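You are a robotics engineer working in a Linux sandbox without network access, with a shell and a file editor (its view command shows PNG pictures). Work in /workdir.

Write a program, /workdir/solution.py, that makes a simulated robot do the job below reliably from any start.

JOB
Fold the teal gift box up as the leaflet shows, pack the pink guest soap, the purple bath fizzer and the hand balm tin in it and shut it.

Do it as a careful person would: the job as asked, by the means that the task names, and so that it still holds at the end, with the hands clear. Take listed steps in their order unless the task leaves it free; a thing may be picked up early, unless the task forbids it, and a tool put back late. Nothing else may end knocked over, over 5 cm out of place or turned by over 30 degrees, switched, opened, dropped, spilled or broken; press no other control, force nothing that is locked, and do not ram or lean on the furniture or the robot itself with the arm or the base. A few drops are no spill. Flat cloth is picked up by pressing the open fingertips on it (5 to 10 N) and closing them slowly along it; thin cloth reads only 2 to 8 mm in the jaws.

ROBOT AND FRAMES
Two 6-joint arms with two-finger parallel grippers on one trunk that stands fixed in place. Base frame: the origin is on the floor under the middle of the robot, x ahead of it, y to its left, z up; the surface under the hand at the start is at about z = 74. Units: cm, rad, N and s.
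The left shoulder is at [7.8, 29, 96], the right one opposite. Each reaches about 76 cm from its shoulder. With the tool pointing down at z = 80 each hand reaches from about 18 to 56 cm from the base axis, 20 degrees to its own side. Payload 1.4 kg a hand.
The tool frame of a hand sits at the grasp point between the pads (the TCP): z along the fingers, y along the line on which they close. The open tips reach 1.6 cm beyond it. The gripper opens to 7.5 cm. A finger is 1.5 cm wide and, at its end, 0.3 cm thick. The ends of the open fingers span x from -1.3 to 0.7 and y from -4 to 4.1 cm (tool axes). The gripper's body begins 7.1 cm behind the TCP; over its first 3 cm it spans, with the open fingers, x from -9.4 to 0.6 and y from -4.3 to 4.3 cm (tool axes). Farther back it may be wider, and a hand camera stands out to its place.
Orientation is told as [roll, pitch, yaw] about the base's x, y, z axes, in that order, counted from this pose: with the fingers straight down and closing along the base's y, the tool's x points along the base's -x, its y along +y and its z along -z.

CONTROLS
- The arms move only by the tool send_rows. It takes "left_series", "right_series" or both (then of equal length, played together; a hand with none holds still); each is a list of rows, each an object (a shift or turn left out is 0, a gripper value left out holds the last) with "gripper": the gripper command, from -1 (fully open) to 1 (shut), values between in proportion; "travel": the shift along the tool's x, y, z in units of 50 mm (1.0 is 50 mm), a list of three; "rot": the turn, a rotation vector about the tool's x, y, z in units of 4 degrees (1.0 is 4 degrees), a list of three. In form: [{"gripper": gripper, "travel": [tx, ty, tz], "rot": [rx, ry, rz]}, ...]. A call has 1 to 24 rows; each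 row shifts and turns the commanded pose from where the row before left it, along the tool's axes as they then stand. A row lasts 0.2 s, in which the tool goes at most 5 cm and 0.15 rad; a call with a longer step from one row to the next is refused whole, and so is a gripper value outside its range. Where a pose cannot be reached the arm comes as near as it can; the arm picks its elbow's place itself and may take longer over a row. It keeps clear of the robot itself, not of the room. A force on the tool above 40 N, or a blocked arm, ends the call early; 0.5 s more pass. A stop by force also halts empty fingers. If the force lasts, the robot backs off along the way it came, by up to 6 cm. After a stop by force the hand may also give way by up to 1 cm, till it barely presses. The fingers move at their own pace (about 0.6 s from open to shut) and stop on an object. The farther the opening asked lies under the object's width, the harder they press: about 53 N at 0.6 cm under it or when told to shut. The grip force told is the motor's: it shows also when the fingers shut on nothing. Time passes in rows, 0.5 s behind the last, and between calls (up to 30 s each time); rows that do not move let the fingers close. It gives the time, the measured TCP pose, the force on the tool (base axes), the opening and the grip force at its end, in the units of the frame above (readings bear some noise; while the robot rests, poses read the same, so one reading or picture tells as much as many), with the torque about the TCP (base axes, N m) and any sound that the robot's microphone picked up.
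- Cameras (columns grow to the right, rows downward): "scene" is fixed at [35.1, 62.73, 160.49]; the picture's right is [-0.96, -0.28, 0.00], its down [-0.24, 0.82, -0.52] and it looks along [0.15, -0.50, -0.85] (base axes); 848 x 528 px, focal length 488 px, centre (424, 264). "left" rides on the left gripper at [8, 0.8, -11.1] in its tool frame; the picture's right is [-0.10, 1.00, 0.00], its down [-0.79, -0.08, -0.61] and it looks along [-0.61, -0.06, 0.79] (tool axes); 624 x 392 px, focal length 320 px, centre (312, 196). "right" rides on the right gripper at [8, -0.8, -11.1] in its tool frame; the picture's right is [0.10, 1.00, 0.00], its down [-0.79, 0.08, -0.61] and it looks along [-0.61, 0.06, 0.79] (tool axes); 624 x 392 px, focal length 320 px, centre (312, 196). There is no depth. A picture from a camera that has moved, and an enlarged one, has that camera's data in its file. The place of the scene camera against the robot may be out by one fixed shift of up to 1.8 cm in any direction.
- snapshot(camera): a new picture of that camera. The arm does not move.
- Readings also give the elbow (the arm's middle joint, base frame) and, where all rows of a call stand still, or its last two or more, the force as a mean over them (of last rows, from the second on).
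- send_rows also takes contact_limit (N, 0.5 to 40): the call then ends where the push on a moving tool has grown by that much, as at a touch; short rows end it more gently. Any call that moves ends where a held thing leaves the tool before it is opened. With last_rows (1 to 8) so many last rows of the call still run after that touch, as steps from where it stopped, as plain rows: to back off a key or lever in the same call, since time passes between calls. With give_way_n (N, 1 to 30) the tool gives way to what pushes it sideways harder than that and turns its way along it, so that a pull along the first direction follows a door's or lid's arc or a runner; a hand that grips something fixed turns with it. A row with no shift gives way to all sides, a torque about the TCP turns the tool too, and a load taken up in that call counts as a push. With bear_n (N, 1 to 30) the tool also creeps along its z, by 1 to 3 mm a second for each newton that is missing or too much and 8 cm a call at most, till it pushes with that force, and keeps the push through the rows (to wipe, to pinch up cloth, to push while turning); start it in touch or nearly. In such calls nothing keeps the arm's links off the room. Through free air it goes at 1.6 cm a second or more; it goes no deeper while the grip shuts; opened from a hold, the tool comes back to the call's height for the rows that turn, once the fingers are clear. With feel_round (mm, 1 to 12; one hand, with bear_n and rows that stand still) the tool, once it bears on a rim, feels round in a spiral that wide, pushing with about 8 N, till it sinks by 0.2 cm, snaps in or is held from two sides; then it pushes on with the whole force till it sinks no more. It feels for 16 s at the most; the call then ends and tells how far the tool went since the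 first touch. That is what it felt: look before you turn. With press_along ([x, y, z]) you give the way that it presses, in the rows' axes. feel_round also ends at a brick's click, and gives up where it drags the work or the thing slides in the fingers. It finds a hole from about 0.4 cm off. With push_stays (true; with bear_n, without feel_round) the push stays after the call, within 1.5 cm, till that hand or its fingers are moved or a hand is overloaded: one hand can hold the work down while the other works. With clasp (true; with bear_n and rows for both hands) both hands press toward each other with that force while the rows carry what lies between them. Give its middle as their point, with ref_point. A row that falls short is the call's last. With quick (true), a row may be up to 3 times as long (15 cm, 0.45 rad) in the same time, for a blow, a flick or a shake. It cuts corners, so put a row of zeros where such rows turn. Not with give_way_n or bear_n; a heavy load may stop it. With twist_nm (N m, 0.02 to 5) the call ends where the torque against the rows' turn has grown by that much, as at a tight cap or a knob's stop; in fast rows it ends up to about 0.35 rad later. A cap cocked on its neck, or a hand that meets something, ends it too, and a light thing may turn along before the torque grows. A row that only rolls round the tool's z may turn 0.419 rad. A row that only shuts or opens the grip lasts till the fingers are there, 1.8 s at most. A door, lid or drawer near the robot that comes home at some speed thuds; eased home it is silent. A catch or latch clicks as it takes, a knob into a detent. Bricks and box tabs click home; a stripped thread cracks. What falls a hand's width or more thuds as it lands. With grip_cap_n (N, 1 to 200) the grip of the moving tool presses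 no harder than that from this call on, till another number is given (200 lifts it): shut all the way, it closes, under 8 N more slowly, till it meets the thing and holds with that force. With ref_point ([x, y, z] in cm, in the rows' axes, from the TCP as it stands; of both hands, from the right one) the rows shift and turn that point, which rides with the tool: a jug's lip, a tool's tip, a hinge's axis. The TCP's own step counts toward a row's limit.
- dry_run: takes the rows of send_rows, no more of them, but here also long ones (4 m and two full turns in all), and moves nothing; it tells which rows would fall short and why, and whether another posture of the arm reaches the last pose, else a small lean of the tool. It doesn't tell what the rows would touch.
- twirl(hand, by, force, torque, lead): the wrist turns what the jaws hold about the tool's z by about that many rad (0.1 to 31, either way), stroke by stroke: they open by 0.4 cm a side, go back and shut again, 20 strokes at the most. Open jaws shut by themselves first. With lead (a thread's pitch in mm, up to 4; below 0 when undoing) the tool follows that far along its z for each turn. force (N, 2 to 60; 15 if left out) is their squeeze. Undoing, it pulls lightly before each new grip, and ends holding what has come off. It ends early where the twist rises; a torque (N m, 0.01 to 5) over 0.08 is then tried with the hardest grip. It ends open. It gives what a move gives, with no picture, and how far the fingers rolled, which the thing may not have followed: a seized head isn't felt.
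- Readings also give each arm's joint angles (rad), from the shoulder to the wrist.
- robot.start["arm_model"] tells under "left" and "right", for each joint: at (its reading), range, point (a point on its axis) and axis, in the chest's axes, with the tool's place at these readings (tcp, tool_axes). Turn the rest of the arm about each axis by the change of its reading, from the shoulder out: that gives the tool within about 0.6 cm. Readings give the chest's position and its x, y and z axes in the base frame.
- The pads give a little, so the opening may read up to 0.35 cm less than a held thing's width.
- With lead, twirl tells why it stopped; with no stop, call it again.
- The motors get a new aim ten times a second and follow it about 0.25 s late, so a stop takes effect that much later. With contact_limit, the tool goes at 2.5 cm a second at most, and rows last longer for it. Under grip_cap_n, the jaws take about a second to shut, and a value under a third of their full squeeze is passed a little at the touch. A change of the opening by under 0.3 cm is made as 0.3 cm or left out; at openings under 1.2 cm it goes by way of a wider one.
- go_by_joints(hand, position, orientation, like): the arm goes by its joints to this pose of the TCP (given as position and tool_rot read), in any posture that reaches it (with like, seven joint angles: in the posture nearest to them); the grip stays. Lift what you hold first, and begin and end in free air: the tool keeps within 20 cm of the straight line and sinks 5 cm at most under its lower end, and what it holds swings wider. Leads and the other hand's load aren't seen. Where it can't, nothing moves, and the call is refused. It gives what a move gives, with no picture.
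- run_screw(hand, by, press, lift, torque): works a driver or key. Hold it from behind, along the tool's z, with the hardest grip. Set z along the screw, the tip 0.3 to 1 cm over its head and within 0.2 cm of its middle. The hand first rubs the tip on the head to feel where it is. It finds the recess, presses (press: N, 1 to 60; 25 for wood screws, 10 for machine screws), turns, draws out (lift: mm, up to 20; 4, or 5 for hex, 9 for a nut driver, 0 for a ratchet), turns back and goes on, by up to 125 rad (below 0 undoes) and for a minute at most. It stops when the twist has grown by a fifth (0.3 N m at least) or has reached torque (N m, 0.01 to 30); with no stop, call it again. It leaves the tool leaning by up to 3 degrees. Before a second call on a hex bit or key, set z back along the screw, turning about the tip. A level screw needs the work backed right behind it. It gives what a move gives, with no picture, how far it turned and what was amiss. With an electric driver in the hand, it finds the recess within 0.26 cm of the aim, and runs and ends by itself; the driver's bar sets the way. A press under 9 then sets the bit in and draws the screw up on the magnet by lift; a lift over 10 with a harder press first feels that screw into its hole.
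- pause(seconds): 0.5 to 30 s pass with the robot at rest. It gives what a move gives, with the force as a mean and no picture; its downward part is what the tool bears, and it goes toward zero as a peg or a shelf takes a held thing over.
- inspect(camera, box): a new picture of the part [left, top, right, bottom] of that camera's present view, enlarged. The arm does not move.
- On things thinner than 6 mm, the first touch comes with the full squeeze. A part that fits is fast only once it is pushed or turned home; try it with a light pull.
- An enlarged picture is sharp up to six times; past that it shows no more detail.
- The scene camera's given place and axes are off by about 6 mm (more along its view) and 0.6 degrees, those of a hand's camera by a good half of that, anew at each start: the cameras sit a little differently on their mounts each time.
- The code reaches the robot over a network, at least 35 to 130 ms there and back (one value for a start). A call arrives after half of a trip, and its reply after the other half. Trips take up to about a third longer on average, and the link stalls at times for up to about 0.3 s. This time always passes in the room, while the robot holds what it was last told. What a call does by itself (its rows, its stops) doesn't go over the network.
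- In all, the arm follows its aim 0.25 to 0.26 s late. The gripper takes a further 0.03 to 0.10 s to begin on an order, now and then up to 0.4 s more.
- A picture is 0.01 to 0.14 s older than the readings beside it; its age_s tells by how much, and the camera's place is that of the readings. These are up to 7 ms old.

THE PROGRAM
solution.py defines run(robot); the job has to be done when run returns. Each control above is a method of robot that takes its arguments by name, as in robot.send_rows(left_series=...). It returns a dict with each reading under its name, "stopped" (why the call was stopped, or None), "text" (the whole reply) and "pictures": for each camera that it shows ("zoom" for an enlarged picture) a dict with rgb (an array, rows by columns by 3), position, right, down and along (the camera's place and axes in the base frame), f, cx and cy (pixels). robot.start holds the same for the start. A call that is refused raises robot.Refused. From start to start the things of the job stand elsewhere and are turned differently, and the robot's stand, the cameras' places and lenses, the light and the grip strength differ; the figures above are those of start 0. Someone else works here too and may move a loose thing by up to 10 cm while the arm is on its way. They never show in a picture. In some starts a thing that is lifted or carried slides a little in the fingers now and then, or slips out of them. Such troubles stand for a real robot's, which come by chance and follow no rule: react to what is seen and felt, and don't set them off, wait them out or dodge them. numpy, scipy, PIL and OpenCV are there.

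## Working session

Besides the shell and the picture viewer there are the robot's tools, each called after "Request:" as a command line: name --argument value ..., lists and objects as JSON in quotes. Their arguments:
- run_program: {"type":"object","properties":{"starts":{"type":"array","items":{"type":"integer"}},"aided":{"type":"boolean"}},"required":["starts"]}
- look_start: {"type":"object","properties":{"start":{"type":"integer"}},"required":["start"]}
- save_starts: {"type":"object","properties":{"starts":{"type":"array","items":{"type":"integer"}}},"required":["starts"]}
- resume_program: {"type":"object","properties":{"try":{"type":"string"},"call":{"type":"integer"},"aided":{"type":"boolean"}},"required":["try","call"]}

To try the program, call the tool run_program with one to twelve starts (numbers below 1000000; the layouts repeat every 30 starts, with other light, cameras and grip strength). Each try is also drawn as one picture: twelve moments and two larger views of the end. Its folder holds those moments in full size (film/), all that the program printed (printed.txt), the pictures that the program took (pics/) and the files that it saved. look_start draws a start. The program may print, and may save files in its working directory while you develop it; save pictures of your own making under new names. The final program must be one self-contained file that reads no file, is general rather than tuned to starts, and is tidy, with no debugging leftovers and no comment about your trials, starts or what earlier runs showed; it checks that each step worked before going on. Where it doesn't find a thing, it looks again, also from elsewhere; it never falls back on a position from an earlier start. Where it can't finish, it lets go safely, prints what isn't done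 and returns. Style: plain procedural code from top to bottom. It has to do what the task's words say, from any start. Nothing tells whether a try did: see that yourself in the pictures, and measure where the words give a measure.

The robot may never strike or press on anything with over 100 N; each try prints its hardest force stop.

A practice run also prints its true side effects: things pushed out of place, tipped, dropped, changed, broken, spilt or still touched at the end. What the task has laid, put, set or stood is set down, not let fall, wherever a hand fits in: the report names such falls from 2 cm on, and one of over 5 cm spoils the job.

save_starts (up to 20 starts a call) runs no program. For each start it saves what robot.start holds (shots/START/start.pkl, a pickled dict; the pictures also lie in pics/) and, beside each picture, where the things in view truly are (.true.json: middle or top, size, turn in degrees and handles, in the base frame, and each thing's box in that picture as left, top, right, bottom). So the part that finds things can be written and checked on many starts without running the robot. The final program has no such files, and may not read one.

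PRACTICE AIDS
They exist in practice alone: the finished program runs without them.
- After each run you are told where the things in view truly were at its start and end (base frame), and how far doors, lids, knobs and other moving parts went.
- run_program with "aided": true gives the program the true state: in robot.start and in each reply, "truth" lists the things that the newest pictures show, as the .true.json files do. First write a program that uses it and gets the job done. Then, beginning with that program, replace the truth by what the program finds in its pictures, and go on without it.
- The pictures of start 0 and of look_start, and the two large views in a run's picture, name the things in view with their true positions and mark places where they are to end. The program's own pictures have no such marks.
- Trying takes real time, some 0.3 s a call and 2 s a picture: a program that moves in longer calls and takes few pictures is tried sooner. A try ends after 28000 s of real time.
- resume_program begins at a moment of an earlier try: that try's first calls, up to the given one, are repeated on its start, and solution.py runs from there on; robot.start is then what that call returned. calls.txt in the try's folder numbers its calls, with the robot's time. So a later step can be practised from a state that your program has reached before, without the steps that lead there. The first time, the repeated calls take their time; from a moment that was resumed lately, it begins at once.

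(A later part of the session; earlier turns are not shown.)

View /tmp/v229.png

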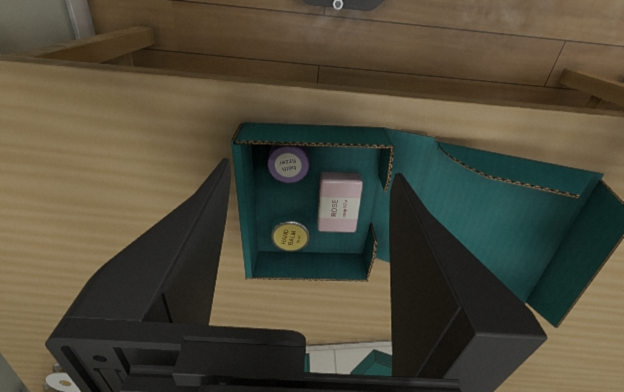

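Request:
run_program --starts '[240,242,244,245,247,248,249,250,251,253]'

```text
start 240: the program ran to its end; ended at 892 s after 417 calls; force stops 0; side effects: none; picture: runs/101_start240/film.png
truly, at the start (base frame, cm): teal gift box middle [43.5, 18.0, 74.1], turned -11.0 degrees; pink guest soap middle [41.5, -5.8, 75.2], turned 159.0 degrees; teal gift box inside top [43.5, 18.2, 74.3], turned -11.0 degrees; purple bath fizzer middle [43.3, -21.9, 75.1], turned -155.0 degrees; hand balm tin middle [57.3, -14.0, 75.0], turned -154.0 degrees; teal gift box left front ear middle [29.3, 9.9, 74.1], turned to -0.0 degrees (shut 90.0, open 0.0); teal gift box left side middle [31.4, 20.4, 74.1], turned to 0.0 degrees (shut 90.0, open 0.0); teal gift box front wall middle [41.4, 7.4, 74.1], turned to -0.0 degrees (shut 90.0, open 0.0); teal gift box wall top middle [40.8, 4.5, 74.1], turned to -0.0 degrees (shut 90.0, open 0.0); teal gift box inner wall middle [40.2, 1.6, 74.1], turned to -0.0 degrees (shut 90.0, open 0.0); teal gift box left back ear middle [33.6, 31.0, 74.1], turned to 0.0 degrees (shut 90.0, open 0.0); teal gift box back wall middle [45.6, 28.6, 74.1], turned to -0.0 degrees (shut 90.0, open 0.0); teal gift box right front ear middle [53.5, 5.0, 74.1], turned to -0.0 degrees (shut 90.0, open 0.0); teal gift box right side middle [55.6, 15.6, 74.1], turned to 0.0 degrees (shut 90.0, open 0.0); teal gift box left lid wing middle [36.7, 41.3, 74.1], turned to 0.0 degrees (shut 90.0, open 0.0); teal gift box right back ear middle [57.7, 26.1, 74.1], turned to 0.0 degrees (shut 90.0, open 0.0)
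truly, at the end (base frame, cm): teal gift box left lid wing middle [32.4, -5.6, 77.2], turned to 98.3 degrees (shut 90.0, open 0.0); teal gift box left side middle [31.7, -6.1, 76.8], turned to 89.7 degrees (shut 90.0, open 0.0); teal gift box lid middle [41.3, -4.8, 79.2], turned to 94.1 degrees (shut 90.0, open 0.0); teal gift box left back ear middle [34.1, 1.9, 76.8], turned to 89.5 degrees (shut 90.0, open 0.0); teal gift box wall top middle [41.9, -13.3, 79.4], turned to 93.6 degrees (shut 90.0, open 0.0); teal gift box lid flap middle [41.8, -12.5, 76.7], turned to 85.7 degrees (shut 90.0, open 0.0); teal gift box inner wall middle [41.9, -12.9, 76.8], turned to 85.6 degrees (shut 90.0, open 0.0); teal gift box front wall middle [41.9, -13.6, 76.8], turned to 89.5 degrees (shut 90.0, open 0.0); teal gift box back wall middle [40.8, 2.8, 76.8], turned to 87.8 degrees (shut 90.0, open 0.0); teal gift box right side middle [51.0, -4.8, 76.8], turned to 90.0 degrees (shut 90.0, open 0.0)
truly, parts that move: teal gift box left front ear turns from 90 (shut) to 0 (open) degrees: -0 at the start, -78.9 to 147.3 on the way, 89.6 at the end; teal gift box left side turns from 90 (shut) to 0 (open) degrees: 0 at the start, 0 to 161.5 on the way, 89.7 at the end; teal gift box front wall turns from 90 (shut) to 0 (open) degrees: -0 at the start, -2.5 to 90.5 on the way, 89.5 at the end; teal gift box wall top turns from 90 (shut) to 0 (open) degrees: -0 at the start, -0.1 to 97.8 on the way, 93.6 at the end; teal gift box inner wall turns from 90 (shut) to 0 (open) degrees: -0 at the start, -0 to 108.8 on the way, 85.6 at the end; teal gift box left back ear turns from 90 (shut) to 0 (open) degrees: 0 at the start, -78.9 to 160.6 on the way, 89.5 at the end; teal gift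 box back wall turns from 90 (shut) to 0 (open) degrees: -0 at the start, -0.7 to 90.5 on the way, 87.8 at the end; teal gift box right front ear turns from 90 (shut) to 0 (open) degrees: -0 at the start, -78.9 to 121.7 on the way, 89.6 at the end
The box is folded, packed and shut.

start 242: the program ran to its end; ended at 946 s after 443 calls; force stops 0; side effects: none; picture: runs/101_start242/film.png
truly, at the start (base frame, cm): teal gift box middle [38.1, 13.1, 74.1], turned -27.0 degrees; pink guest soap middle [52.1, -16.4, 75.2], turned -11.0 degrees; teal gift box inside top [38.2, 13.2, 74.3], turned -27.0 degrees; purple bath fizzer middle [35.2, -14.7, 75.1], turned 91.0 degrees; hand balm tin middle [55.1, -6.9, 75.0], turned -87.0 degrees; teal gift box left side middle [27.2, 18.7, 74.1], turned to 0.0 degrees (shut 90.0, open 0.0); teal gift box left front ear middle [22.3, 9.1, 74.1], turned to -0.0 degrees (shut 90.0, open 0.0); teal gift box front wall middle [33.2, 3.4, 74.1], turned to -0.0 degrees (shut 90.0, open 0.0); teal gift box wall top middle [31.8, 0.8, 74.1], turned to -0.0 degrees (shut 90.0, open 0.0); teal gift box left back ear middle [32.1, 28.3, 74.1], turned to 0.0 degrees (shut 90.0, open 0.0); teal gift box back wall middle [43.1, 22.7, 74.1], turned to -0.0 degrees (shut 90.0, open 0.0); teal gift box inner wall middle [30.5, -1.8, 74.1], turned to -0.0 degrees (shut 90.0, open 0.0); teal gift box right side middle [49.1, 7.5, 74.1], turned to 0.0 degrees (shut 90.0, open 0.0); teal gift box right front ear middle [44.2, -2.1, 74.1], turned to -0.0 degrees (shut 90.0, open 0.0); teal gift box right back ear middle [54.0, 17.0, 74.1], turned to 0.0 degrees (shut 90.0, open 0.0); teal gift box left lid wing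 middle [37.9, 37.3, 74.1], turned to 0.0 degrees (shut 90.0, open 0.0)
truly, at the end (base frame, cm): teal gift box left lid wing middle [33.2, -6.6, 77.1], turned to 98.5 degrees (shut 90.0, open 0.0); teal gift box left side middle [32.4, -7.1, 76.8], turned to 89.8 degrees (shut 90.0, open 0.0); teal gift box lid middle [42.0, -5.9, 79.2], turned to 94.4 degrees (shut 90.0, open 0.0); teal gift box left back ear middle [34.9, 0.9, 76.8], turned to 89.5 degrees (shut 90.0, open 0.0); teal gift box wall top middle [42.5, -14.4, 79.4], turned to 93.6 degrees (shut 90.0, open 0.0); teal gift box inner wall middle [42.5, -14.0, 76.8], turned to 85.7 degrees (shut 90.0, open 0.0); teal gift box lid flap middle [42.4, -13.6, 76.6], turned to 85.3 degrees (shut 90.0, open 0.0); teal gift box front wall middle [42.5, -14.7, 76.8], turned to 89.5 degrees (shut 90.0, open 0.0); teal gift box back wall middle [41.6, 1.7, 76.8], turned to 87.8 degrees (shut 90.0, open 0.0); teal gift box right side middle [51.7, -6.1, 76.8], turned to 89.8 degrees (shut 90.0, open 0.0)
truly, parts that move: teal gift box left side turns from 90 (shut) to 0 (open) degrees: 0 at the start, 0 to 161.4 on the way, 89.8 at the end; teal gift box left front ear turns from 90 (shut) to 0 (open) degrees: -0 at the start, -78.9 to 149.7 on the way, 89.6 at the end; teal gift box front wall turns from 90 (shut) to 0 (open) degrees: -0 at the start, -0.4 to 90.5 on the way, 89.5 at the end; teal gift box wall top turns from 90 (shut) to 0 (open) degrees: -0 at the start, -0.1 to 97.3 on the way, 93.6 at the end; teal gift box left back ear turns from 90 (shut) to 0 (open) degrees: 0 at the start, -78.9 to 158.4 on the way, 89.5 at the end; teal gift box back wall turns from 90 (shut) to 0 (open) degrees: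 -0 at the start, -1.1 to 90.5 on the way, 87.8 at the end; teal gift box inner wall turns from 90 (shut) to 0 (open) degrees: -0 at the start, -0 to 108.2 on the way, 85.7 at the end; teal gift box right side turns from 90 (shut) to 0 (open) degrees: 0 at the start, 0 to 161.5 on the way, 89.8 at the end
Trouble with a wing: wing- at 60 degrees.
The box is folded, packed and shut.

start 244: the program ran to its end; ended at 955 s after 433 calls; force stops 0; side effects: none; picture: runs/101_start244/film.png
truly, at the start (base frame, cm): teal gift box middle [44.8, 10.0, 74.1], turned 21.0 degrees; pink guest soap middle [28.5, -8.1, 75.2], turned 30.0 degrees; teal gift box inside top [44.8, 10.1, 74.3], turned 21.0 degrees; purple bath fizzer middle [62.3, -15.3, 75.1], turned -79.0 degrees; hand balm tin middle [44.8, -24.2, 75.0], turned 58.0 degrees; teal gift box left side middle [33.3, 5.6, 74.1], turned to 0.0 degrees (shut 90.0, open 0.0); teal gift box left back ear middle [29.5, 15.6, 74.1], turned to 0.0 degrees (shut 90.0, open 0.0); teal gift box left front ear middle [37.2, -4.5, 74.1], turned to -0.0 degrees (shut 90.0, open 0.0); teal gift box back wall middle [41.0, 20.1, 74.1], turned to -0.0 degrees (shut 90.0, open 0.0); teal gift box left lid wing middle [26.7, 26.0, 74.1], turned to 0.0 degrees (shut 90.0, open 0.0); teal gift box front wall middle [48.7, -0.1, 74.1], turned to -0.0 degrees (shut 90.0, open 0.0); teal gift box lid middle [37.3, 29.7, 74.1], turned to 0.0 degrees (shut 90.0, open 0.0); teal gift box inner wall middle [50.8, -5.7, 74.1], turned to -0.0 degrees (shut 90.0, open 0.0); teal gift box wall top middle [49.7, -2.9, 74.1], turned to -0.0 degrees (shut 90.0, open 0.0); teal gift box right side middle [56.3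, 14.4, 74.1], turned to 0.0 degrees (shut 90.0, open 0.0); teal gift box right back ear middle [52.5, 24.4, 74.1], turned to 0.0 degrees (shut 90.0, open 0.0)
truly, at the end (base frame, cm): teal gift box left lid wing middle [31.3, -6.5, 77.3], turned to 98.7 degrees (shut 90.0, open 0.0); teal gift box left side middle [30.5, -6.9, 76.8], turned to 89.7 degrees (shut 90.0, open 0.0); teal gift box lid middle [40.1, -5.7, 79.3], turned to 93.0 degrees (shut 90.0, open 0.0); teal gift box left back ear middle [33.0, 1.1, 76.8], turned to 89.5 degrees (shut 90.0, open 0.0); teal gift box wall top middle [40.6, -14.2, 79.4], turned to 93.6 degrees (shut 90.0, open 0.0); teal gift box lid flap middle [40.6, -13.4, 77.0], turned to 86.7 degrees (shut 90.0, open 0.0); teal gift box inner wall middle [40.6, -13.8, 76.8], turned to 85.6 degrees (shut 90.0, open 0.0); teal gift box front wall middle [40.6, -14.5, 76.8], turned to 89.5 degrees (shut 90.0, open 0.0); teal gift box back wall middle [39.7, 1.9, 76.8], turned to 87.7 degrees (shut 90.0, open 0.0); teal gift box right side middle [49.8, -5.9, 76.8], turned to 90.2 degrees (shut 90.0, open 0.0)
truly, parts that move: teal gift box left side turns from 90 (shut) to 0 (open) degrees: 0 at the start, 0 to 161.6 on the way, 89.7 at the end; teal gift box left back ear turns from 90 (shut) to 0 (open) degrees: 0 at the start, -78.9 to 160.7 on the way, 89.5 at the end; teal gift box left front ear turns from 90 (shut) to 0 (open) degrees: -0 at the start, -78.9 to 147.5 on the way, 89.6 at the end; teal gift box back wall turns from 90 (shut) to 0 (open) degrees: -0 at the start, -1.7 to 90.5 on the way, 87.7 at the end; teal gift box left lid wing turns from 90 (shut) to 0 (open) degrees: 0 at the start, 0 to 171.9 on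 the way, 98.7 at the end; teal gift box front wall turns from 90 (shut) to 0 (open) degrees: -0 at the start, -1 to 90.5 on the way, 89.5 at the end; teal gift box lid turns from 90 (shut) to 0 (open) degrees: 0 at the start, -1.4 to 94.4 on the way, 93 at the end; teal gift box inner wall turns from 90 (shut) to 0 (open) degrees: -0 at the start, -0 to 108.2 on the way, 85.6 at the end
Trouble with starting a crease of the lid: stopped in row 6 (right hand): the held thing left the tool; the commanded pose is now the measured one.
The box is folded, packed and shut.

start 245: the program ran to its end; ended at 913 s after 430 calls; force stops 0; side effects: none; picture: runs/101_start245/film.png
truly, at the start (base frame, cm): teal gift box middle [40.3, 14.0, 74.1], turned -25.0 degrees; pink guest soap middle [27.7, -12.7, 75.2], turned -155.0 degrees; teal gift box inside top [40.4, 14.1, 74.3], turned -25.0 degrees; purple bath fizzer middle [46.4, -19.9, 75.1], turned 36.0 degrees; hand balm tin middle [51.9, -7.7, 75.0], turned -65.0 degrees; teal gift box left side middle [29.2, 19.2, 74.1], turned to 0.0 degrees (shut 90.0, open 0.0); teal gift box back wall middle [44.9, 23.8, 74.1], turned to -0.0 degrees (shut 90.0, open 0.0); teal gift box left back ear middle [33.8, 28.9, 74.1], turned to 0.0 degrees (shut 90.0, open 0.0); teal gift box front wall middle [35.7, 4.2, 74.1], turned to -0.0 degrees (shut 90.0, open 0.0); teal gift box left front ear middle [24.6, 9.4, 74.1], turned to -0.0 degrees (shut 90.0, open 0.0); teal gift box wall top middle [34.5, 1.4, 74.1], turned to -0.0 degrees (shut 90.0, open 0.0); teal gift box right side middle [51.5, 8.7, 74.1], turned to 0.0 degrees (shut 90.0, open 0.0); teal gift box inner wall middle [33.2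, -1.2, 74.1], turned to -0.0 degrees (shut 90.0, open 0.0); teal gift box lid middle [49.3, 33.1, 74.1], turned to 0.0 degrees (shut 90.0, open 0.0); teal gift box left lid wing middle [39.3, 38.2, 74.1], turned to 0.0 degrees (shut 90.0, open 0.0); teal gift box right back ear middle [56.0, 18.5, 74.1], turned to 0.0 degrees (shut 90.0, open 0.0)
truly, at the end (base frame, cm): teal gift box left lid wing middle [32.0, -6.6, 77.2], turned to 98.4 degrees (shut 90.0, open 0.0); teal gift box left side middle [31.3, -7.1, 76.8], turned to 89.7 degrees (shut 90.0, open 0.0); teal gift box lid middle [40.9, -6.1, 79.2], turned to 94.1 degrees (shut 90.0, open 0.0); teal gift box left back ear middle [33.9, 0.9, 76.8], turned to 89.5 degrees (shut 90.0, open 0.0); teal gift box wall top middle [41.2, -14.6, 79.4], turned to 93.6 degrees (shut 90.0, open 0.0); teal gift box lid flap middle [41.2, -13.8, 76.7], turned to 85.7 degrees (shut 90.0, open 0.0); teal gift box inner wall middle [41.2, -14.2, 76.8], turned to 85.6 degrees (shut 90.0, open 0.0); teal gift box front wall middle [41.2, -14.9, 76.8], turned to 89.5 degrees (shut 90.0, open 0.0); teal gift box back wall middle [40.6, 1.5, 76.8], turned to 87.8 degrees (shut 90.0, open 0.0); teal gift box right side middle [50.6, -6.4, 76.8], turned to 89.9 degrees (shut 90.0, open 0.0)
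truly, parts that move: teal gift box left side turns from 90 (shut) to 0 (open) degrees: 0 at the start, 0 to 161.5 on the way, 89.7 at the end; teal gift box back wall turns from 90 (shut) to 0 (open) degrees: -0 at the start, -1.1 to 90.5 on the way, 87.8 at the end; teal gift box left back ear turns from 90 (shut) to 0 (open) degrees: 0 at the start, -78.9 to 159.9 on the way, 89.5 at the end; teal gift box front wall turns from 90 (shut) to 0 (open) degrees: -0 at the start, -0.7 to 90.5 on the way, 89.5 at the end; teal gift box left front ear turns from 90 (shut) to 0 (open) degrees: -0 at the start, -78.9 to 152.4 on the way, 89.6 at the end; teal gift box wall top turns from 90 (shut) to 0 (open) degrees: -0 at the start, -0.1 to 97.1 on the way, 93.6 at the end; teal gift box right side turns from 90 (shut) to 0 (open) degrees: 0 at the start, 0 to 161.5 on the way, 89.9 at the end; teal gift box inner wall turns from 90 (shut) to 0 (open) degrees: -0 at the start, -0 to 108.7 on the way, 85.6 at the end
The box is folded, packed and shut.

start 247: the program ran to its end; ended at 1000 s after 472 calls; force stops 0; side effects: none; picture: runs/101_start247/film.png
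truly, at the start (base frame, cm): teal gift box middle [38.5, 31.3, 74.1], turned -35.0 degrees; pink guest soap middle [36.0, -3.5, 75.2], turned 18.0 degrees; teal gift box inside top [38.6, 31.4, 74.3], turned -35.0 degrees; purple bath fizzer middle [45.2, 2.2, 75.1], turned 44.0 degrees; hand balm tin middle [54.6, -18.2, 75.0], turned 67.0 degrees; teal gift box left side middle [28.4, 38.4, 74.1], turned to 0.0 degrees (shut 90.0, open 0.0); teal gift box back wall middle [44.8, 40.1, 74.1], turned to -0.0 degrees (shut 90.0, open 0.0); teal gift box front wall middle [32.2, 22.5, 74.1], turned to -0.0 degrees (shut 90.0, open 0.0); teal gift box wall top middle [30.5, 20.0, 74.1], turned to -0.0 degrees (shut 90.0, open 0.0); teal gift box left back ear middle [34.7, 47.2, 74.1], turned to 0.0 degrees (shut 90.0, open 0.0); teal gift box right side middle [48.5, 24.2, 74.1], turned to 0.0 degrees (shut 90.0, open 0.0); teal gift box left front ear middle [22.2, 29.6, 74.1], turned to -0.0 degrees (shut 90.0, open 0.0); teal gift box inner wall middle [28.8, 17.6, 74.1], turned to -0.0 degrees (shut 90.0, open 0.0); teal gift box right back ear middle [54.7, 32.9, 74.1], turned to 0.0 degrees (shut 90.0, open 0.0); teal gift box right front ear middle [42.3, 15.4, 74.1], turned to -0.0 degrees (shut 90.0, open 0.0); teal gift box lid middle [50.7, 48.5, 74.1], turned to 0.0 degrees (shut 90.0, open 0.0)
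truly, at the end (base frame, cm): teal gift box left lid wing middle [32.8, -5.7, 77.4], turned to 98.5 degrees (shut 90.0, open 0.0); teal gift box left side middle [32.1, -6.1, 76.8], turned to 89.7 degrees (shut 90.0, open 0.0); teal gift box lid middle [41.7, -4.9, 79.4], turned to 92.3 degrees (shut 90.0, open 0.0); teal gift box left back ear middle [34.6, 1.9, 76.8], turned to 89.5 degrees (shut 90.0, open 0.0); teal gift box wall top middle [42.2, -13.4, 79.4], turned to 93.8 degrees (shut 90.0, open 0.0); teal gift box lid flap middle [42.1, -12.6, 77.2], turned to 87.4 degrees (shut 90.0, open 0.0); teal gift box inner wall middle [42.1, -13.0, 76.8], turned to 85.4 degrees (shut 90.0, open 0.0); teal gift box front wall middle [42.2, -13.8, 76.8], turned to 89.5 degrees (shut 90.0, open 0.0); teal gift box back wall middle [41.3, 2.7, 76.8], turned to 87.6 degrees (shut 90.0, open 0.0); teal gift box right side middle [51.4, -5.1, 76.8], turned to 89.8 degrees (shut 90.0, open 0.0)
truly, parts that move: teal gift box left side turns from 90 (shut) to 0 (open) degrees: 0 at the start, 0 to 161.4 on the way, 89.7 at the end; teal gift box back wall turns from 90 (shut) to 0 (open) degrees: -0 at the start, -0.9 to 90.5 on the way, 87.6 at the end; teal gift box front wall turns from 90 (shut) to 0 (open) degrees: -0 at the start, -2.5 to 90.5 on the way, 89.5 at the end; teal gift box wall top turns from 90 (shut) to 0 (open) degrees: -0 at the start, -0.1 to 97.4 on the way, 93.8 at the end; teal gift box left back ear turns from 90 (shut) to 0 (open) degrees: 0 at the start, -78.9 to 162.7 on the way, 89.5 at the end; teal gift box right side turns from 90 (shut) to 0 (open) degrees: 0 at the start, 0 to 161.7 on the way, 89.8 at the end; teal gift box left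 front ear turns from 90 (shut) to 0 (open) degrees: -0 at the start, -78.9 to 147 on the way, 89.6 at the end; teal gift box inner wall turns from 90 (shut) to 0 (open) degrees: -0 at the start, -0 to 108.5 on the way, 85.4 at the end
Trouble with the tin: stopped in row 1 (right hand): the held thing left the tool; the commanded pose is now the measured one.
The box is folded, packed and shut.

start 248: the program ran to its end; ended at 999 s after 467 calls; force stops 0; side effects: none; picture: runs/101_start248/film.png
truly, at the start (base frame, cm): teal gift box middle [53.0, 31.0, 74.1], turned 126.0 degrees; pink guest soap middle [57.4, -9.9, 75.2], turned 166.0 degrees; teal gift box inside top [52.9, 30.9, 74.3], turned 126.0 degrees; purple bath fizzer middle [33.7, -15.8, 75.1], turned -110.0 degrees; hand balm tin middle [51.2, -17.9, 75.0], turned 108.0 degrees; teal gift box lid flap middle [28.1, 12.7, 74.1], turned to 0.0 degrees (shut 90.0, open 0.0); teal gift box lid middle [36.0, 18.5, 74.1], turned to 0.0 degrees (shut 90.0, open 0.0); teal gift box right lid wing middle [29.1, 27.4, 74.1], turned to 0.0 degrees (shut 90.0, open 0.0); teal gift box left lid wing middle [42.4, 9.3, 74.1], turned to 0.0 degrees (shut 90.0, open 0.0); teal gift box back wall middle [44.3, 24.6, 74.1], turned to -0.0 degrees (shut 90.0, open 0.0); teal gift box right back ear middle [37.1, 34.6, 74.1], turned to 0.0 degrees (shut 90.0, open 0.0); teal gift box left back ear middle [51.6, 14.7, 74.1], turned to 0.0 degrees (shut 90.0, open 0.0); teal gift box right side middle [45.7, 40.9, 74.1], turned to 0.0 degrees (shut 90.0, open 0.0); teal gift box left side middle [60.3, 21.1, 74.1], turned to -0.0 degrees (shut 90.0, open 0.0)
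truly, at the end (base frame, cm): teal gift box left lid wing middle [31.5, -6.4, 77.3], turned to 98.8 degrees (shut 90.0, open 0.0); teal gift box left side middle [30.8, -6.8, 76.8], turned to 89.7 degrees (shut 90.0, open 0.0); teal gift box lid middle [40.4, -5.6, 79.3], turned to 93.2 degrees (shut 90.0, open 0.0); teal gift box left back ear middle [33.3, 1.2, 76.8], turned to 89.5 degrees (shut 90.0, open 0.0); teal gift box wall top middle [40.9, -14.2, 79.4], turned to 93.8 degrees (shut 90.0, open 0.0); teal gift box lid flap middle [40.8, -13.3, 77.0], turned to 86.6 degrees (shut 90.0, open 0.0); teal gift box inner wall middle [40.8, -13.8, 76.8], turned to 85.4 degrees (shut 90.0, open 0.0); teal gift box front wall middle [40.9, -14.5, 76.8], turned to 89.5 degrees (shut 90.0, open 0.0); teal gift box back wall middle [40.0, 1.9, 76.8], turned to 87.7 degrees (shut 90.0, open 0.0); teal gift box right side middle [50.1, -5.8, 76.8], turned to 89.7 degrees (shut 90.0, open 0.0)
truly, parts that move: teal gift box lid flap turns from 90 (shut) to 0 (open) degrees: 0 at the start, 0 to 129.3 on the way, 86.6 at the end; teal gift box lid turns from 90 (shut) to 0 (open) degrees: 0 at the start, -1.4 to 94.4 on the way, 93.2 at the end; teal gift box right lid wing turns from 90 (shut) to 0 (open) degrees: 0 at the start, 0 to 172 on the way, 99 at the end; teal gift box left lid wing turns from 90 (shut) to 0 (open) degrees: 0 at the start, 0 to 172 on the way, 98.8 at the end; teal gift box back wall turns from 90 (shut) to 0 (open) degrees: -0 at the start, -1.6 to 90.5 on the way, 87.7 at the end; teal gift box right back ear turns from 90 (shut) to 0 (open) degrees: 0 at the start, -78.9 to 118.4 on the way, 89.5 at the end; teal gift box left back ear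 turns from 90 (shut) to 0 (open) degrees: 0 at the start, -78.9 to 146.5 on the way, 89.5 at the end; teal gift box right side turns from 90 (shut) to 0 (open) degrees: 0 at the start, 0 to 161.6 on the way, 89.7 at the end
The box is folded, packed and shut.

start 249: the program ran to its end; ended at 946 s after 423 calls; force stops 0; side effects: none; picture: runs/101_start249/film.png
truly, at the start (base frame, cm): teal gift box middle [48.1, 11.8, 74.1], turned 18.0 degrees; pink guest soap middle [27.8, -25.7, 75.2], turned 158.0 degrees; teal gift box inside top [48.0, 12.0, 74.3], turned 18.0 degrees; purple bath fizzer middle [37.7, -14.0, 75.1], turned -139.0 degrees; hand balm tin middle [62.2, -19.1, 75.0], turned -160.0 degrees; teal gift box left side middle [36.4, 8.0, 74.1], turned to 0.0 degrees (shut 90.0, open 0.0); teal gift box left back ear middle [33.1, 18.2, 74.1], turned to 0.0 degrees (shut 90.0, open 0.0); teal gift box left front ear middle [39.7, -2.2, 74.1], turned to -0.0 degrees (shut 90.0, open 0.0); teal gift box left lid wing middle [30.8, 28.8, 74.1], turned to 0.0 degrees (shut 90.0, open 0.0); teal gift box back wall middle [44.7, 22.1, 74.1], turned to -0.0 degrees (shut 90.0, open 0.0); teal gift box lid middle [41.6, 31.9, 74.1], turned to 0.0 degrees (shut 90.0, open 0.0); teal gift box front wall middle [51.4, 1.5, 74.1], turned to -0.0 degrees (shut 90.0, open 0.0); teal gift box wall top middle [52.4, -1.3, 74.1], turned to -0.0 degrees (shut 90.0, open 0.0); teal gift box inner wall middle [53.3, -4.1, 74.1], turned to -0.0 degrees (shut 90.0, open 0.0); teal gift box right back ear middle [56.5, 25.9, 74.1], turned to 0.0 degrees (shut 90.0, open 0.0); teal gift box right side middle [59.8, 15.6, 74.1], turned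 to 0.0 degrees (shut 90.0, open 0.0)
truly, at the end (base frame, cm): teal gift box middle [41.0, -6.1, 74.1], turned 3.0 degrees; pink guest soap middle [30.7, -37.8, 75.2], turned 178.0 degrees; teal gift box inside top [41.0, -5.9, 74.3], turned 3.0 degrees; purple bath fizzer middle [45.9, -38.1, 75.1], turned -153.0 degrees; hand balm tin middle [53.6, -38.1, 75.0], turned -166.0 degrees; teal gift box lid flap middle [39.6, 20.8, 85.2], turned to 58.7 degrees (shut 90.0, open 0.0); teal gift box left lid wing middle [31.1, 12.7, 81.7], turned to 99.0 degrees (shut 90.0, open 0.0); teal gift box lid middle [39.9, 13.7, 79.8], turned to -1.2 degrees (shut 90.0, open 0.0); teal gift box right lid wing middle [48.8, 13.6, 81.7], turned to 99.3 degrees (shut 90.0, open 0.0); teal gift box left back ear middle [33.8, 1.5, 76.8], turned to 85.9 degrees (shut 90.0, open 0.0); teal gift box back wall middle [40.4, 4.4, 75.3], turned to 26.4 degrees (shut 90.0, open 0.0); teal gift box wall top middle [41.4, -14.0, 79.5], turned to 89.3 degrees (shut 90.0, open 0.0); teal gift box front wall middle [41.5, -14.3, 76.8], turned to 89.5 degrees (shut 90.0, open 0.0); teal gift box inner wall middle [41.4, -13.6, 76.9], turned to 89.9 degrees (shut 90.0, open 0.0); teal gift box right back ear middle [47.3, 2.3, 76.8], turned to 85.6 degrees (shut 90.0, open 0.0); teal gift box left side middle [31.3, -6.6, 76.8], turned to 89.2 degrees (shut 90.0, open 0.0)
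truly, parts that move: teal gift box left side turns from 90 (shut) to 0 (open) degrees: 0 at the start, 0 to 161.6 on the way, 89.2 at the end; teal gift box left back ear turns from 90 (shut) to 0 (open) degrees: 0 at the start, -78.9 to 156 on the way, 85.9 at the end; teal gift box left front ear turns from 90 (shut) to 0 (open) degrees: -0 at the start, -78.9 to 147.6 on the way, 89.6 at the end; teal gift box left lid wing turns from 90 (shut) to 0 (open) degrees: 0 at the start, 0 to 172 on the way, 99 at the end; teal gift box back wall turns from 90 (shut) to 0 (open) degrees: -0 at the start, -1.2 to 69.2 on the way, 26.4 at the end; teal gift box lid turns from 90 (shut) to 0 (open) degrees: 0 at the start, -1.2 to 1.3 on the way, -1.2 at the end; teal gift box front wall turns from 90 (shut) to 0 (open) degrees: -0 at the start, -0.6 to 90.5 on the way, 89.5 at the end; teal gift box wall top turns from 90 (shut) to 0 (open) degrees: -0 at the start, -0.1 to 97.6 on the way, 89.3 at the end
Trouble with the soap: it isn't in the fingers.
Stopped, since the soap didn't get to its place. Not done: packing, shutting the box.

start 250: the program ran to its end; ended at 983 s after 458 calls; force stops 0; side effects: none; picture: runs/101_start250/film.png
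truly, at the start (base frame, cm): teal gift box middle [40.6, 21.3, 74.1], turned 10.0 degrees; pink guest soap middle [43.9, -3.6, 75.2], turned 65.0 degrees; teal gift box inside top [40.6, 21.5, 74.3], turned 10.0 degrees; purple bath fizzer middle [33.0, -14.0, 75.1], turned -59.0 degrees; hand balm tin middle [49.2, -19.0, 75.0], turned 65.0 degrees; teal gift box left side middle [28.5, 19.2, 74.1], turned to 0.0 degrees (shut 90.0, open 0.0); teal gift box left front ear middle [30.4, 8.6, 74.1], turned to -0.0 degrees (shut 90.0, open 0.0); teal gift box front wall middle [42.5, 10.7, 74.1], turned to -0.0 degrees (shut 90.0, open 0.0); teal gift box left back ear middle [26.7, 29.8, 74.1], turned to 0.0 degrees (shut 90.0, open 0.0); teal gift box wall top middle [43.0, 7.7, 74.1], turned to -0.0 degrees (shut 90.0, open 0.0); teal gift box inner wall middle [43.5, 4.8, 74.1], turned to -0.0 degrees (shut 90.0, open 0.0); teal gift box back wall middle [38.8, 32.0, 74.1], turned to -0.0 degrees (shut 90.0, open 0.0); teal gift box right side middle [52.8, 23.5, 74.1], turned to 0.0 degrees (shut 90.0, open 0.0); teal gift box left lid wing middle [25.9, 40.6, 74.1], turned to 0.0 degrees (shut 90.0, open 0.0); teal gift box right front ear middle [54.6, 12.9, 74.1], turned to -0.0 degrees (shut 90.0, open 0.0); teal gift box lid middle [37.0, 42.2, 74.1], turned to 0.0 degrees (shut 90.0, open 0.0)
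truly, at the end (base frame, cm): teal gift box middle [40.6, -7.4, 74.1], turned 1.0 degrees; teal gift box left lid wing middle [31.7, -7.3, 78.6], turned to 99.1 degrees (shut 90.0, open 0.0); teal gift box left side middle [30.9, -7.6, 76.8], turned to 89.7 degrees (shut 90.0, open 0.0); teal gift box lid middle [40.5, -6.6, 80.6], turned to 84.6 degrees (shut 90.0, open 0.0); teal gift box left back ear middle [33.7, 0.3, 76.8], turned to 89.4 degrees (shut 90.0, open 0.0); teal gift box lid flap middle [40.6, -14.4, 79.5], turned to 92.2 degrees (shut 90.0, open 0.0); teal gift box wall top middle [40.7, -15.3, 79.4], turned to 93.8 degrees (shut 90.0, open 0.0); teal gift box inner wall middle [40.7, -14.9, 76.8], turned to 85.5 degrees (shut 90.0, open 0.0); teal gift box front wall middle [40.7, -15.6, 76.8], turned to 89.5 degrees (shut 90.0, open 0.0); teal gift box back wall middle [40.4, 0.9, 76.8], turned to 87.0 degrees (shut 90.0, open 0.0); teal gift box right side middle [50.2, -7.3, 76.8], turned to 89.6 degrees (shut 90.0, open 0.0)
truly, parts that move: teal gift box left side turns from 90 (shut) to 0 (open) degrees: 0 at the start, 0 to 161.5 on the way, 89.7 at the end; teal gift box left front ear turns from 90 (shut) to 0 (open) degrees: -0 at the start, -78.9 to 151.9 on the way, 89.6 at the end; teal gift box front wall turns from 90 (shut) to 0 (open) degrees: -0 at the start, -1.4 to 90.5 on the way, 89.5 at the end; teal gift box left back ear turns from 90 (shut) to 0 (open) degrees: 0 at the start, -78.9 to 160.9 on the way, 89.4 at the end; teal gift box wall top turns from 90 (shut) to 0 (open) degrees: -0 at the start, -0.1 to 97.5 on the way, 93.8 at the end; teal gift box inner wall turns from 90 (shut) to 0 (open) degrees: -0 at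 the start, -0 to 109.8 on the way, 85.5 at the end; teal gift box back wall turns from 90 (shut) to 0 (open) degrees: -0 at the start, -1 to 90.5 on the way, 87 at the end; teal gift box right side turns from 90 (shut) to 0 (open) degrees: 0 at the start, 0 to 161.4 on the way, 89.6 at the end
Trouble with an ear: the card isn't in the fingers.
The box is folded, packed and shut.

start 251: the program ran to its end; ended at 280 s after 178 calls; force stops 0; side effects: none; picture: runs/101_start251/film.png
truly, at the start (base frame, cm): teal gift box middle [52.6, 13.5, 74.1], turned 10.0 degrees; pink guest soap middle [30.8, -21.1, 75.2], turned 98.0 degrees; teal gift box inside top [52.6, 13.7, 74.3], turned 10.0 degrees; purple bath fizzer middle [42.1, -9.0, 75.1], turned -127.0 degrees; hand balm tin middle [39.8, -30.5, 75.0], turned -10.0 degrees; teal gift box left side middle [40.5, 11.3, 74.1], turned to 0.0 degrees (shut 90.0, open 0.0); teal gift box left back ear middle [38.6, 21.9, 74.1], turned to 0.0 degrees (shut 90.0, open 0.0); teal gift box left front ear middle [42.5, 0.8, 74.1], turned to -0.0 degrees (shut 90.0, open 0.0); teal gift box left lid wing middle [37.7, 32.6, 74.1], turned to 0.0 degrees (shut 90.0, open 0.0); teal gift box back wall middle [50.7, 24.2, 74.1], turned to -0.0 degrees (shut 90.0, open 0.0); teal gift box front wall middle [54.6, 2.9, 74.1], turned to -0.0 degrees (shut 90.0, open 0.0); teal gift box wall top middle [55.1, 0.0, 74.1], turned to -0.0 degrees (shut 90.0, open 0.0); teal gift box lid middle [48.8, 34.3, 74.1], turned to 0.0 degrees (shut 90.0, open 0.0); teal gift box inner wall middle [55.6, -2.9, 74.1], turned to -0.0 degrees (shut 90.0, open 0.0); teal gift box right side middle [64.7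, 15.8, 74.1], turned to 0.0 degrees (shut 90.0, open 0.0); teal gift box right back ear middle [62.8, 26.3, 74.1], turned to 0.0 degrees (shut 90.0, open 0.0)
truly, at the end (base frame, cm): teal gift box middle [52.6, 13.5, 74.1], turned 10.0 degrees; pink guest soap middle [30.8, -21.1, 75.2], turned 98.0 degrees; teal gift box inside top [52.6, 13.7, 74.3], turned 10.0 degrees; purple bath fizzer middle [42.1, -9.0, 75.1], turned -127.0 degrees; hand balm tin middle [39.8, -30.5, 75.0], turned -10.0 degrees; teal gift box left side middle [40.5, 11.3, 74.1], turned to 0.0 degrees (shut 90.0, open 0.0); teal gift box left back ear middle [38.6, 21.9, 74.1], turned to 0.0 degrees (shut 90.0, open 0.0); teal gift box left front ear middle [42.5, 0.8, 74.1], turned to -0.0 degrees (shut 90.0, open 0.0); teal gift box left lid wing middle [37.7, 32.6, 74.1], turned to 0.0 degrees (shut 90.0, open 0.0); teal gift box back wall middle [50.7, 24.2, 74.1], turned to -0.0 degrees (shut 90.0, open 0.0); teal gift box front wall middle [54.6, 2.9, 74.1], turned to -0.0 degrees (shut 90.0, open 0.0); teal gift box wall top middle [55.1, 0.0, 74.1], turned to -0.0 degrees (shut 90.0, open 0.0); teal gift box lid middle [48.8, 34.3, 74.1], turned to 0.0 degrees (shut 90.0, open 0.0); teal gift box inner wall middle [55.6, -2.9, 74.1], turned to -0.0 degrees (shut 90.0, open 0.0); teal gift box right side middle [64.7, 15.8, 74.1], turned to 0.0 degrees (shut 90.0, open 0.0); teal gift box right back ear middle [62.8, 26.3, 74.1], turned to 0.0 degrees (shut 90.0, open 0.0)
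truly, parts that move: teal gift box left side turns from 90 (shut) to 0 (open) degrees: 0 at the start, 0 to 0 on the way, 0 at the end; teal gift box left back ear turns from 90 (shut) to 0 (open) degrees: 0 at the start, 0 to 0 on the way, 0 at the end; teal gift box left front ear turns from 90 (shut) to 0 (open) degrees: -0 at the start, -0 to -0 on the way, -0 at the end; teal gift box left lid wing turns from 90 (shut) to 0 (open) degrees: 0 at the start, 0 to 0 on the way, 0 at the end; teal gift box back wall turns from 90 (shut) to 0 (open) degrees: -0 at the start, -0 to -0 on the way, -0 at the end; teal gift box front wall turns from 90 (shut) to 0 (open) degrees: -0 at the start, -0 to -0 on the way, -0 at the end; teal gift box wall top turns from 90 (shut) to 0 (open) degrees: -0 at the start, -0 to -0 on the way, -0 at the end; teal gift box lid turns from 90 (shut) to 0 (open) degrees: 0 at the start, 0 to 0 on the way, 0 at the end
Trouble with the soap: it isn't where it was.
Trouble with the soap: it isn't where it was.
Trouble with the soap: it isn't where it was.
Trouble with the soap: it isn't where it was.
Trouble with the soap: it isn't where it was.
Trouble with the soap: it isn't where it was.
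Trouble with the soap: it isn't where it was.
Trouble with the soap: it isn't where it was.
Trouble with the soap: it isn't where it was.
Stopped, since the soap didn't get to its place. Not done: making room, the side walls, the ears, the front wall, the lid's creases, packing, shutting the box.

start 253: the program ran to its end; ended at 916 s after 422 calls; force stops 0; side effects: none; picture: runs/101_start253/film.png
truly, at the start (base frame, cm): teal gift box middle [42.8, 32.4, 74.1], turned 39.0 degrees; pink guest soap middle [40.3, -8.2, 75.2], turned -120.0 degrees; teal gift box inside top [42.7, 32.5, 74.3], turned 39.0 degrees; purple bath fizzer middle [63.1, -13.6, 75.1], turned 83.0 degrees; hand balm tin middle [28.6, 9.5, 75.0], turned 166.0 degrees; teal gift box left back ear middle [26.5, 32.9, 74.1], turned to 0.0 degrees (shut 90.0, open 0.0); teal gift box left side middle [33.2, 24.6, 74.1], turned to 0.0 degrees (shut 90.0, open 0.0); teal gift box left lid wing middle [20.5, 41.9, 74.1], turned to 0.0 degrees (shut 90.0, open 0.0); teal gift box back wall middle [36.0, 40.8, 74.1], turned to -0.0 degrees (shut 90.0, open 0.0); teal gift box left front ear middle [40.0, 16.3, 74.1], turned to -0.0 degrees (shut 90.0, open 0.0); teal gift box lid middle [29.5, 48.8, 74.1], turned to 0.0 degrees (shut 90.0, open 0.0); teal gift box front wall middle [49.6, 23.9, 74.1], turned to -0.0 degrees (shut 90.0, open 0.0); teal gift box wall top middle [51.5, 21.6, 74.1], turned to -0.0 degrees (shut 90.0, open 0.0); teal gift box right back ear middle [45.5, 48.5, 74.1], turned to 0.0 degrees (shut 90.0, open 0.0); teal gift box right side middle [52.3, 40.1, 74.1], turned to 0.0 degrees (shut 90.0, open 0.0); teal gift box lid flap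 middle [23.3, 56.4, 74.1], turned to 0.0 degrees (shut 90.0, open 0.0)
truly, at the end (base frame, cm): teal gift box left lid wing middle [30.9, -6.2, 77.5], turned to 98.5 degrees (shut 90.0, open 0.0); teal gift box left side middle [30.1, -6.6, 76.8], turned to 89.7 degrees (shut 90.0, open 0.0); teal gift box lid middle [39.8, -5.4, 79.5], turned to 92.0 degrees (shut 90.0, open 0.0); teal gift box left back ear middle [32.7, 1.3, 76.8], turned to 89.5 degrees (shut 90.0, open 0.0); teal gift box wall top middle [40.2, -14.0, 79.4], turned to 93.7 degrees (shut 90.0, open 0.0); teal gift box lid flap middle [40.1, -13.2, 77.3], turned to 87.6 degrees (shut 90.0, open 0.0); teal gift box inner wall middle [40.2, -13.6, 76.8], turned to 85.5 degrees (shut 90.0, open 0.0); teal gift box front wall middle [40.2, -14.3, 76.8], turned to 89.5 degrees (shut 90.0, open 0.0); teal gift box back wall middle [39.4, 2.1, 76.8], turned to 87.6 degrees (shut 90.0, open 0.0); teal gift box right side middle [49.4, -5.7, 76.8], turned to 89.9 degrees (shut 90.0, open 0.0)
truly, parts that move: teal gift box left back ear turns from 90 (shut) to 0 (open) degrees: 0 at the start, -78.9 to 156.7 on the way, 89.5 at the end; teal gift box left side turns from 90 (shut) to 0 (open) degrees: 0 at the start, 0 to 161.7 on the way, 89.7 at the end; teal gift box left lid wing turns from 90 (shut) to 0 (open) degrees: 0 at the start, 0 to 172 on the way, 98.5 at the end; teal gift box back wall turns from 90 (shut) to 0 (open) degrees: -0 at the start, -1.7 to 90.5 on the way, 87.6 at the end; teal gift box left front ear turns from 90 (shut) to 0 (open) degrees: -0 at the start, -78.9 to 152.1 on the way, 89.6 at the end; teal gift box lid turns from 90 (shut) to 0 (open) degrees: 0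 at the start, -1.2 to 94.2 on the way, 92 at the end; teal gift box front wall turns from 90 (shut) to 0 (open) degrees: -0 at the start, -0.7 to 90.5 on the way, 89.5 at the end; teal gift box wall top turns from 90 (shut) to 0 (open) degrees: -0 at the start, -0.1 to 97.1 on the way, 93.7 at the end
The box is folded, packed and shut.
```

```bash
cd /workdir; cat > mont.py <<'E'
import sys,glob,cv2,numpy as np
# mont.py RUN pattern first count [cols]
r=sys.argv[1]; pics=sorted(glob.glob(f'/workdir/runs/{r}/pics/*{sys.argv[2]}.png'),key=lambda p:int(p.split('/')[-1].split('_')[0]))
a=int(sys.argv[3]); n=int(sys.argv[4]); cols=int(sys.argv[5]) if len(sys.argv)>5 else 3
sel=pics[a:][:n]; ims=[]
for p in sel:
    im=cv2.resize(cv2.imread(p),(468,294),interpolation=cv2.INTER_AREA); cv2.putText(im,p.split('/')[-1],(4,16),0,.5,(0,255,255),1); ims.append(im)
while len(ims)%cols: ims.append(ims[0]*0)
cv2.imwrite(sys.argv[6] if len(sys.argv)>6 else '/tmp/m.png',np.vstack([np.hstack(ims[i:i+cols]) for i in range(0,len(ims),cols)]))
E
python3 mont.py 101_start251 right -6 6 3 /tmp/m1.png; python3 mont.py 101_start249 right -20 9 3 /tmp/m2.png; grep -n -A32 "^def colour_masks" src/c_vis.py; grep -n -B1 -A22 "^def take" src/*.py | cut -d- -f3- | head -60
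```

```text
66:def colour_masks(picture, wood):
67-    """Which pixels show the table, the card and each of the things, by their colour against the table's."""
68-    red, green, blue = np.moveaxis(log_colours(picture) - wood, -1, 0)
69-    blue = blue - red
70-    green = green - red - blue / 3
71-    purple = blue - 2 * green
72-    return {"table": (np.abs(green) < 0.06) & (np.abs(blue) < 0.16) & (red > -0.8),
73-            "brown": (blue < 0.16) & (red > -1.0), "card": tealness(picture) > TEAL,
74-            "soap": (green < -0.03) & (purple > 0.28) & (purple < 0.62) & (red > -0.65),
75-            "fizzer": (green < -0.11) & (purple > 0.62) & (blue > 0.3) & (red > -1.3),
76-            "tin": (green > 0.055) & (green - 0.42 * blue > 0.09) & (blue < 0.1) & (red > -0.8)}
77-
78-
79-def find_blank(picture, camera):
80-    """Where the flat blank covers the most teal, and the share of it that is seen teal."""
81-    teal, seen = from_above(picture, camera, tealness(picture), THICK)
82-    votes = cv2.copyMakeBorder((np.where(teal > TEAL, 1.0, -0.3) * seen).astype(np.float32), 72, 72, 72, 72, cv2.BORDER_CONSTANT)
83-    best = (-np.inf, None)
84-    for yaw in range(0, 360, 3):
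85-        shape = np.zeros((145, 145), np.float32)
86-        for panel in PANELS.values():
87-            corners = panel["outline"] @ flat_pose(0, 0, yaw)[:2, :2].T / GRID + 72
88-            cv2.fillPoly(shape, [np.round(corners[:, ::-1] * 16).astype(np.int32)], 1.0, shift=4)
89-        score = cv2.matchTemplate(votes, shape, cv2.TM_CCORR) / shape.sum()
90-        row, column = np.unravel_index(score.argmax(), score.shape)
91-        if score[row, column] > best[0]:
92-            best = (score[row, column], flat_pose(GRID_X[row], GRID_Y[column], yaw))
93-    return best[1], best[0]
94-
95-
96-def covered(poses, eye, points, short_of=None):
97-    """Which rays from the eye through the points meet a panel (at least `short_of` cm before the point)."""
98-    hit = np.zeros(len(points), bool)

src/e_cal.py:24:def take(rig, hand):
    """A new picture, with the camera's true pose as far as it is known."""
    picture = dict(rig["robot"].snapshot(camera=hand)["pictures"][hand], cast=rig["cast"].get(hand, 0), hand=hand)
    picture["pose"] = actual(rig, hand) @ inv(read_pose(rig["reply"], hand)) @ camera_pose(picture) @ nudge(rig["mount"][hand])
    return picture


def least_squares(residuals, x, rounds=3):
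    for _ in range(rounds):
        now = residuals(x)
        J = np.array([(residuals(x + 1e-4 * e) - now) / 1e-4 for e in np.eye(len(x))]).T
        x = x - np.linalg.lstsq(J, now, rcond=None)[0]
    return x


def view_error(rig, sight, offsets, box):
    """How far a measured view of the box is from the one that follows from the arm's joints, in units of its noise."""
    tool = forward(rig["arm"][sight["hand"]], sight["joints"] + offsets[:6])[0]
    d = sight["view"] @ inv(box) @ tool @ sight["mount"] @ nudge(offsets[6:])
    return sight["weight"] @ np.r_[d[:3, 3], turn_vec(d[:3, :3])]


def calibrate(rig, sights, box, apexes):
```

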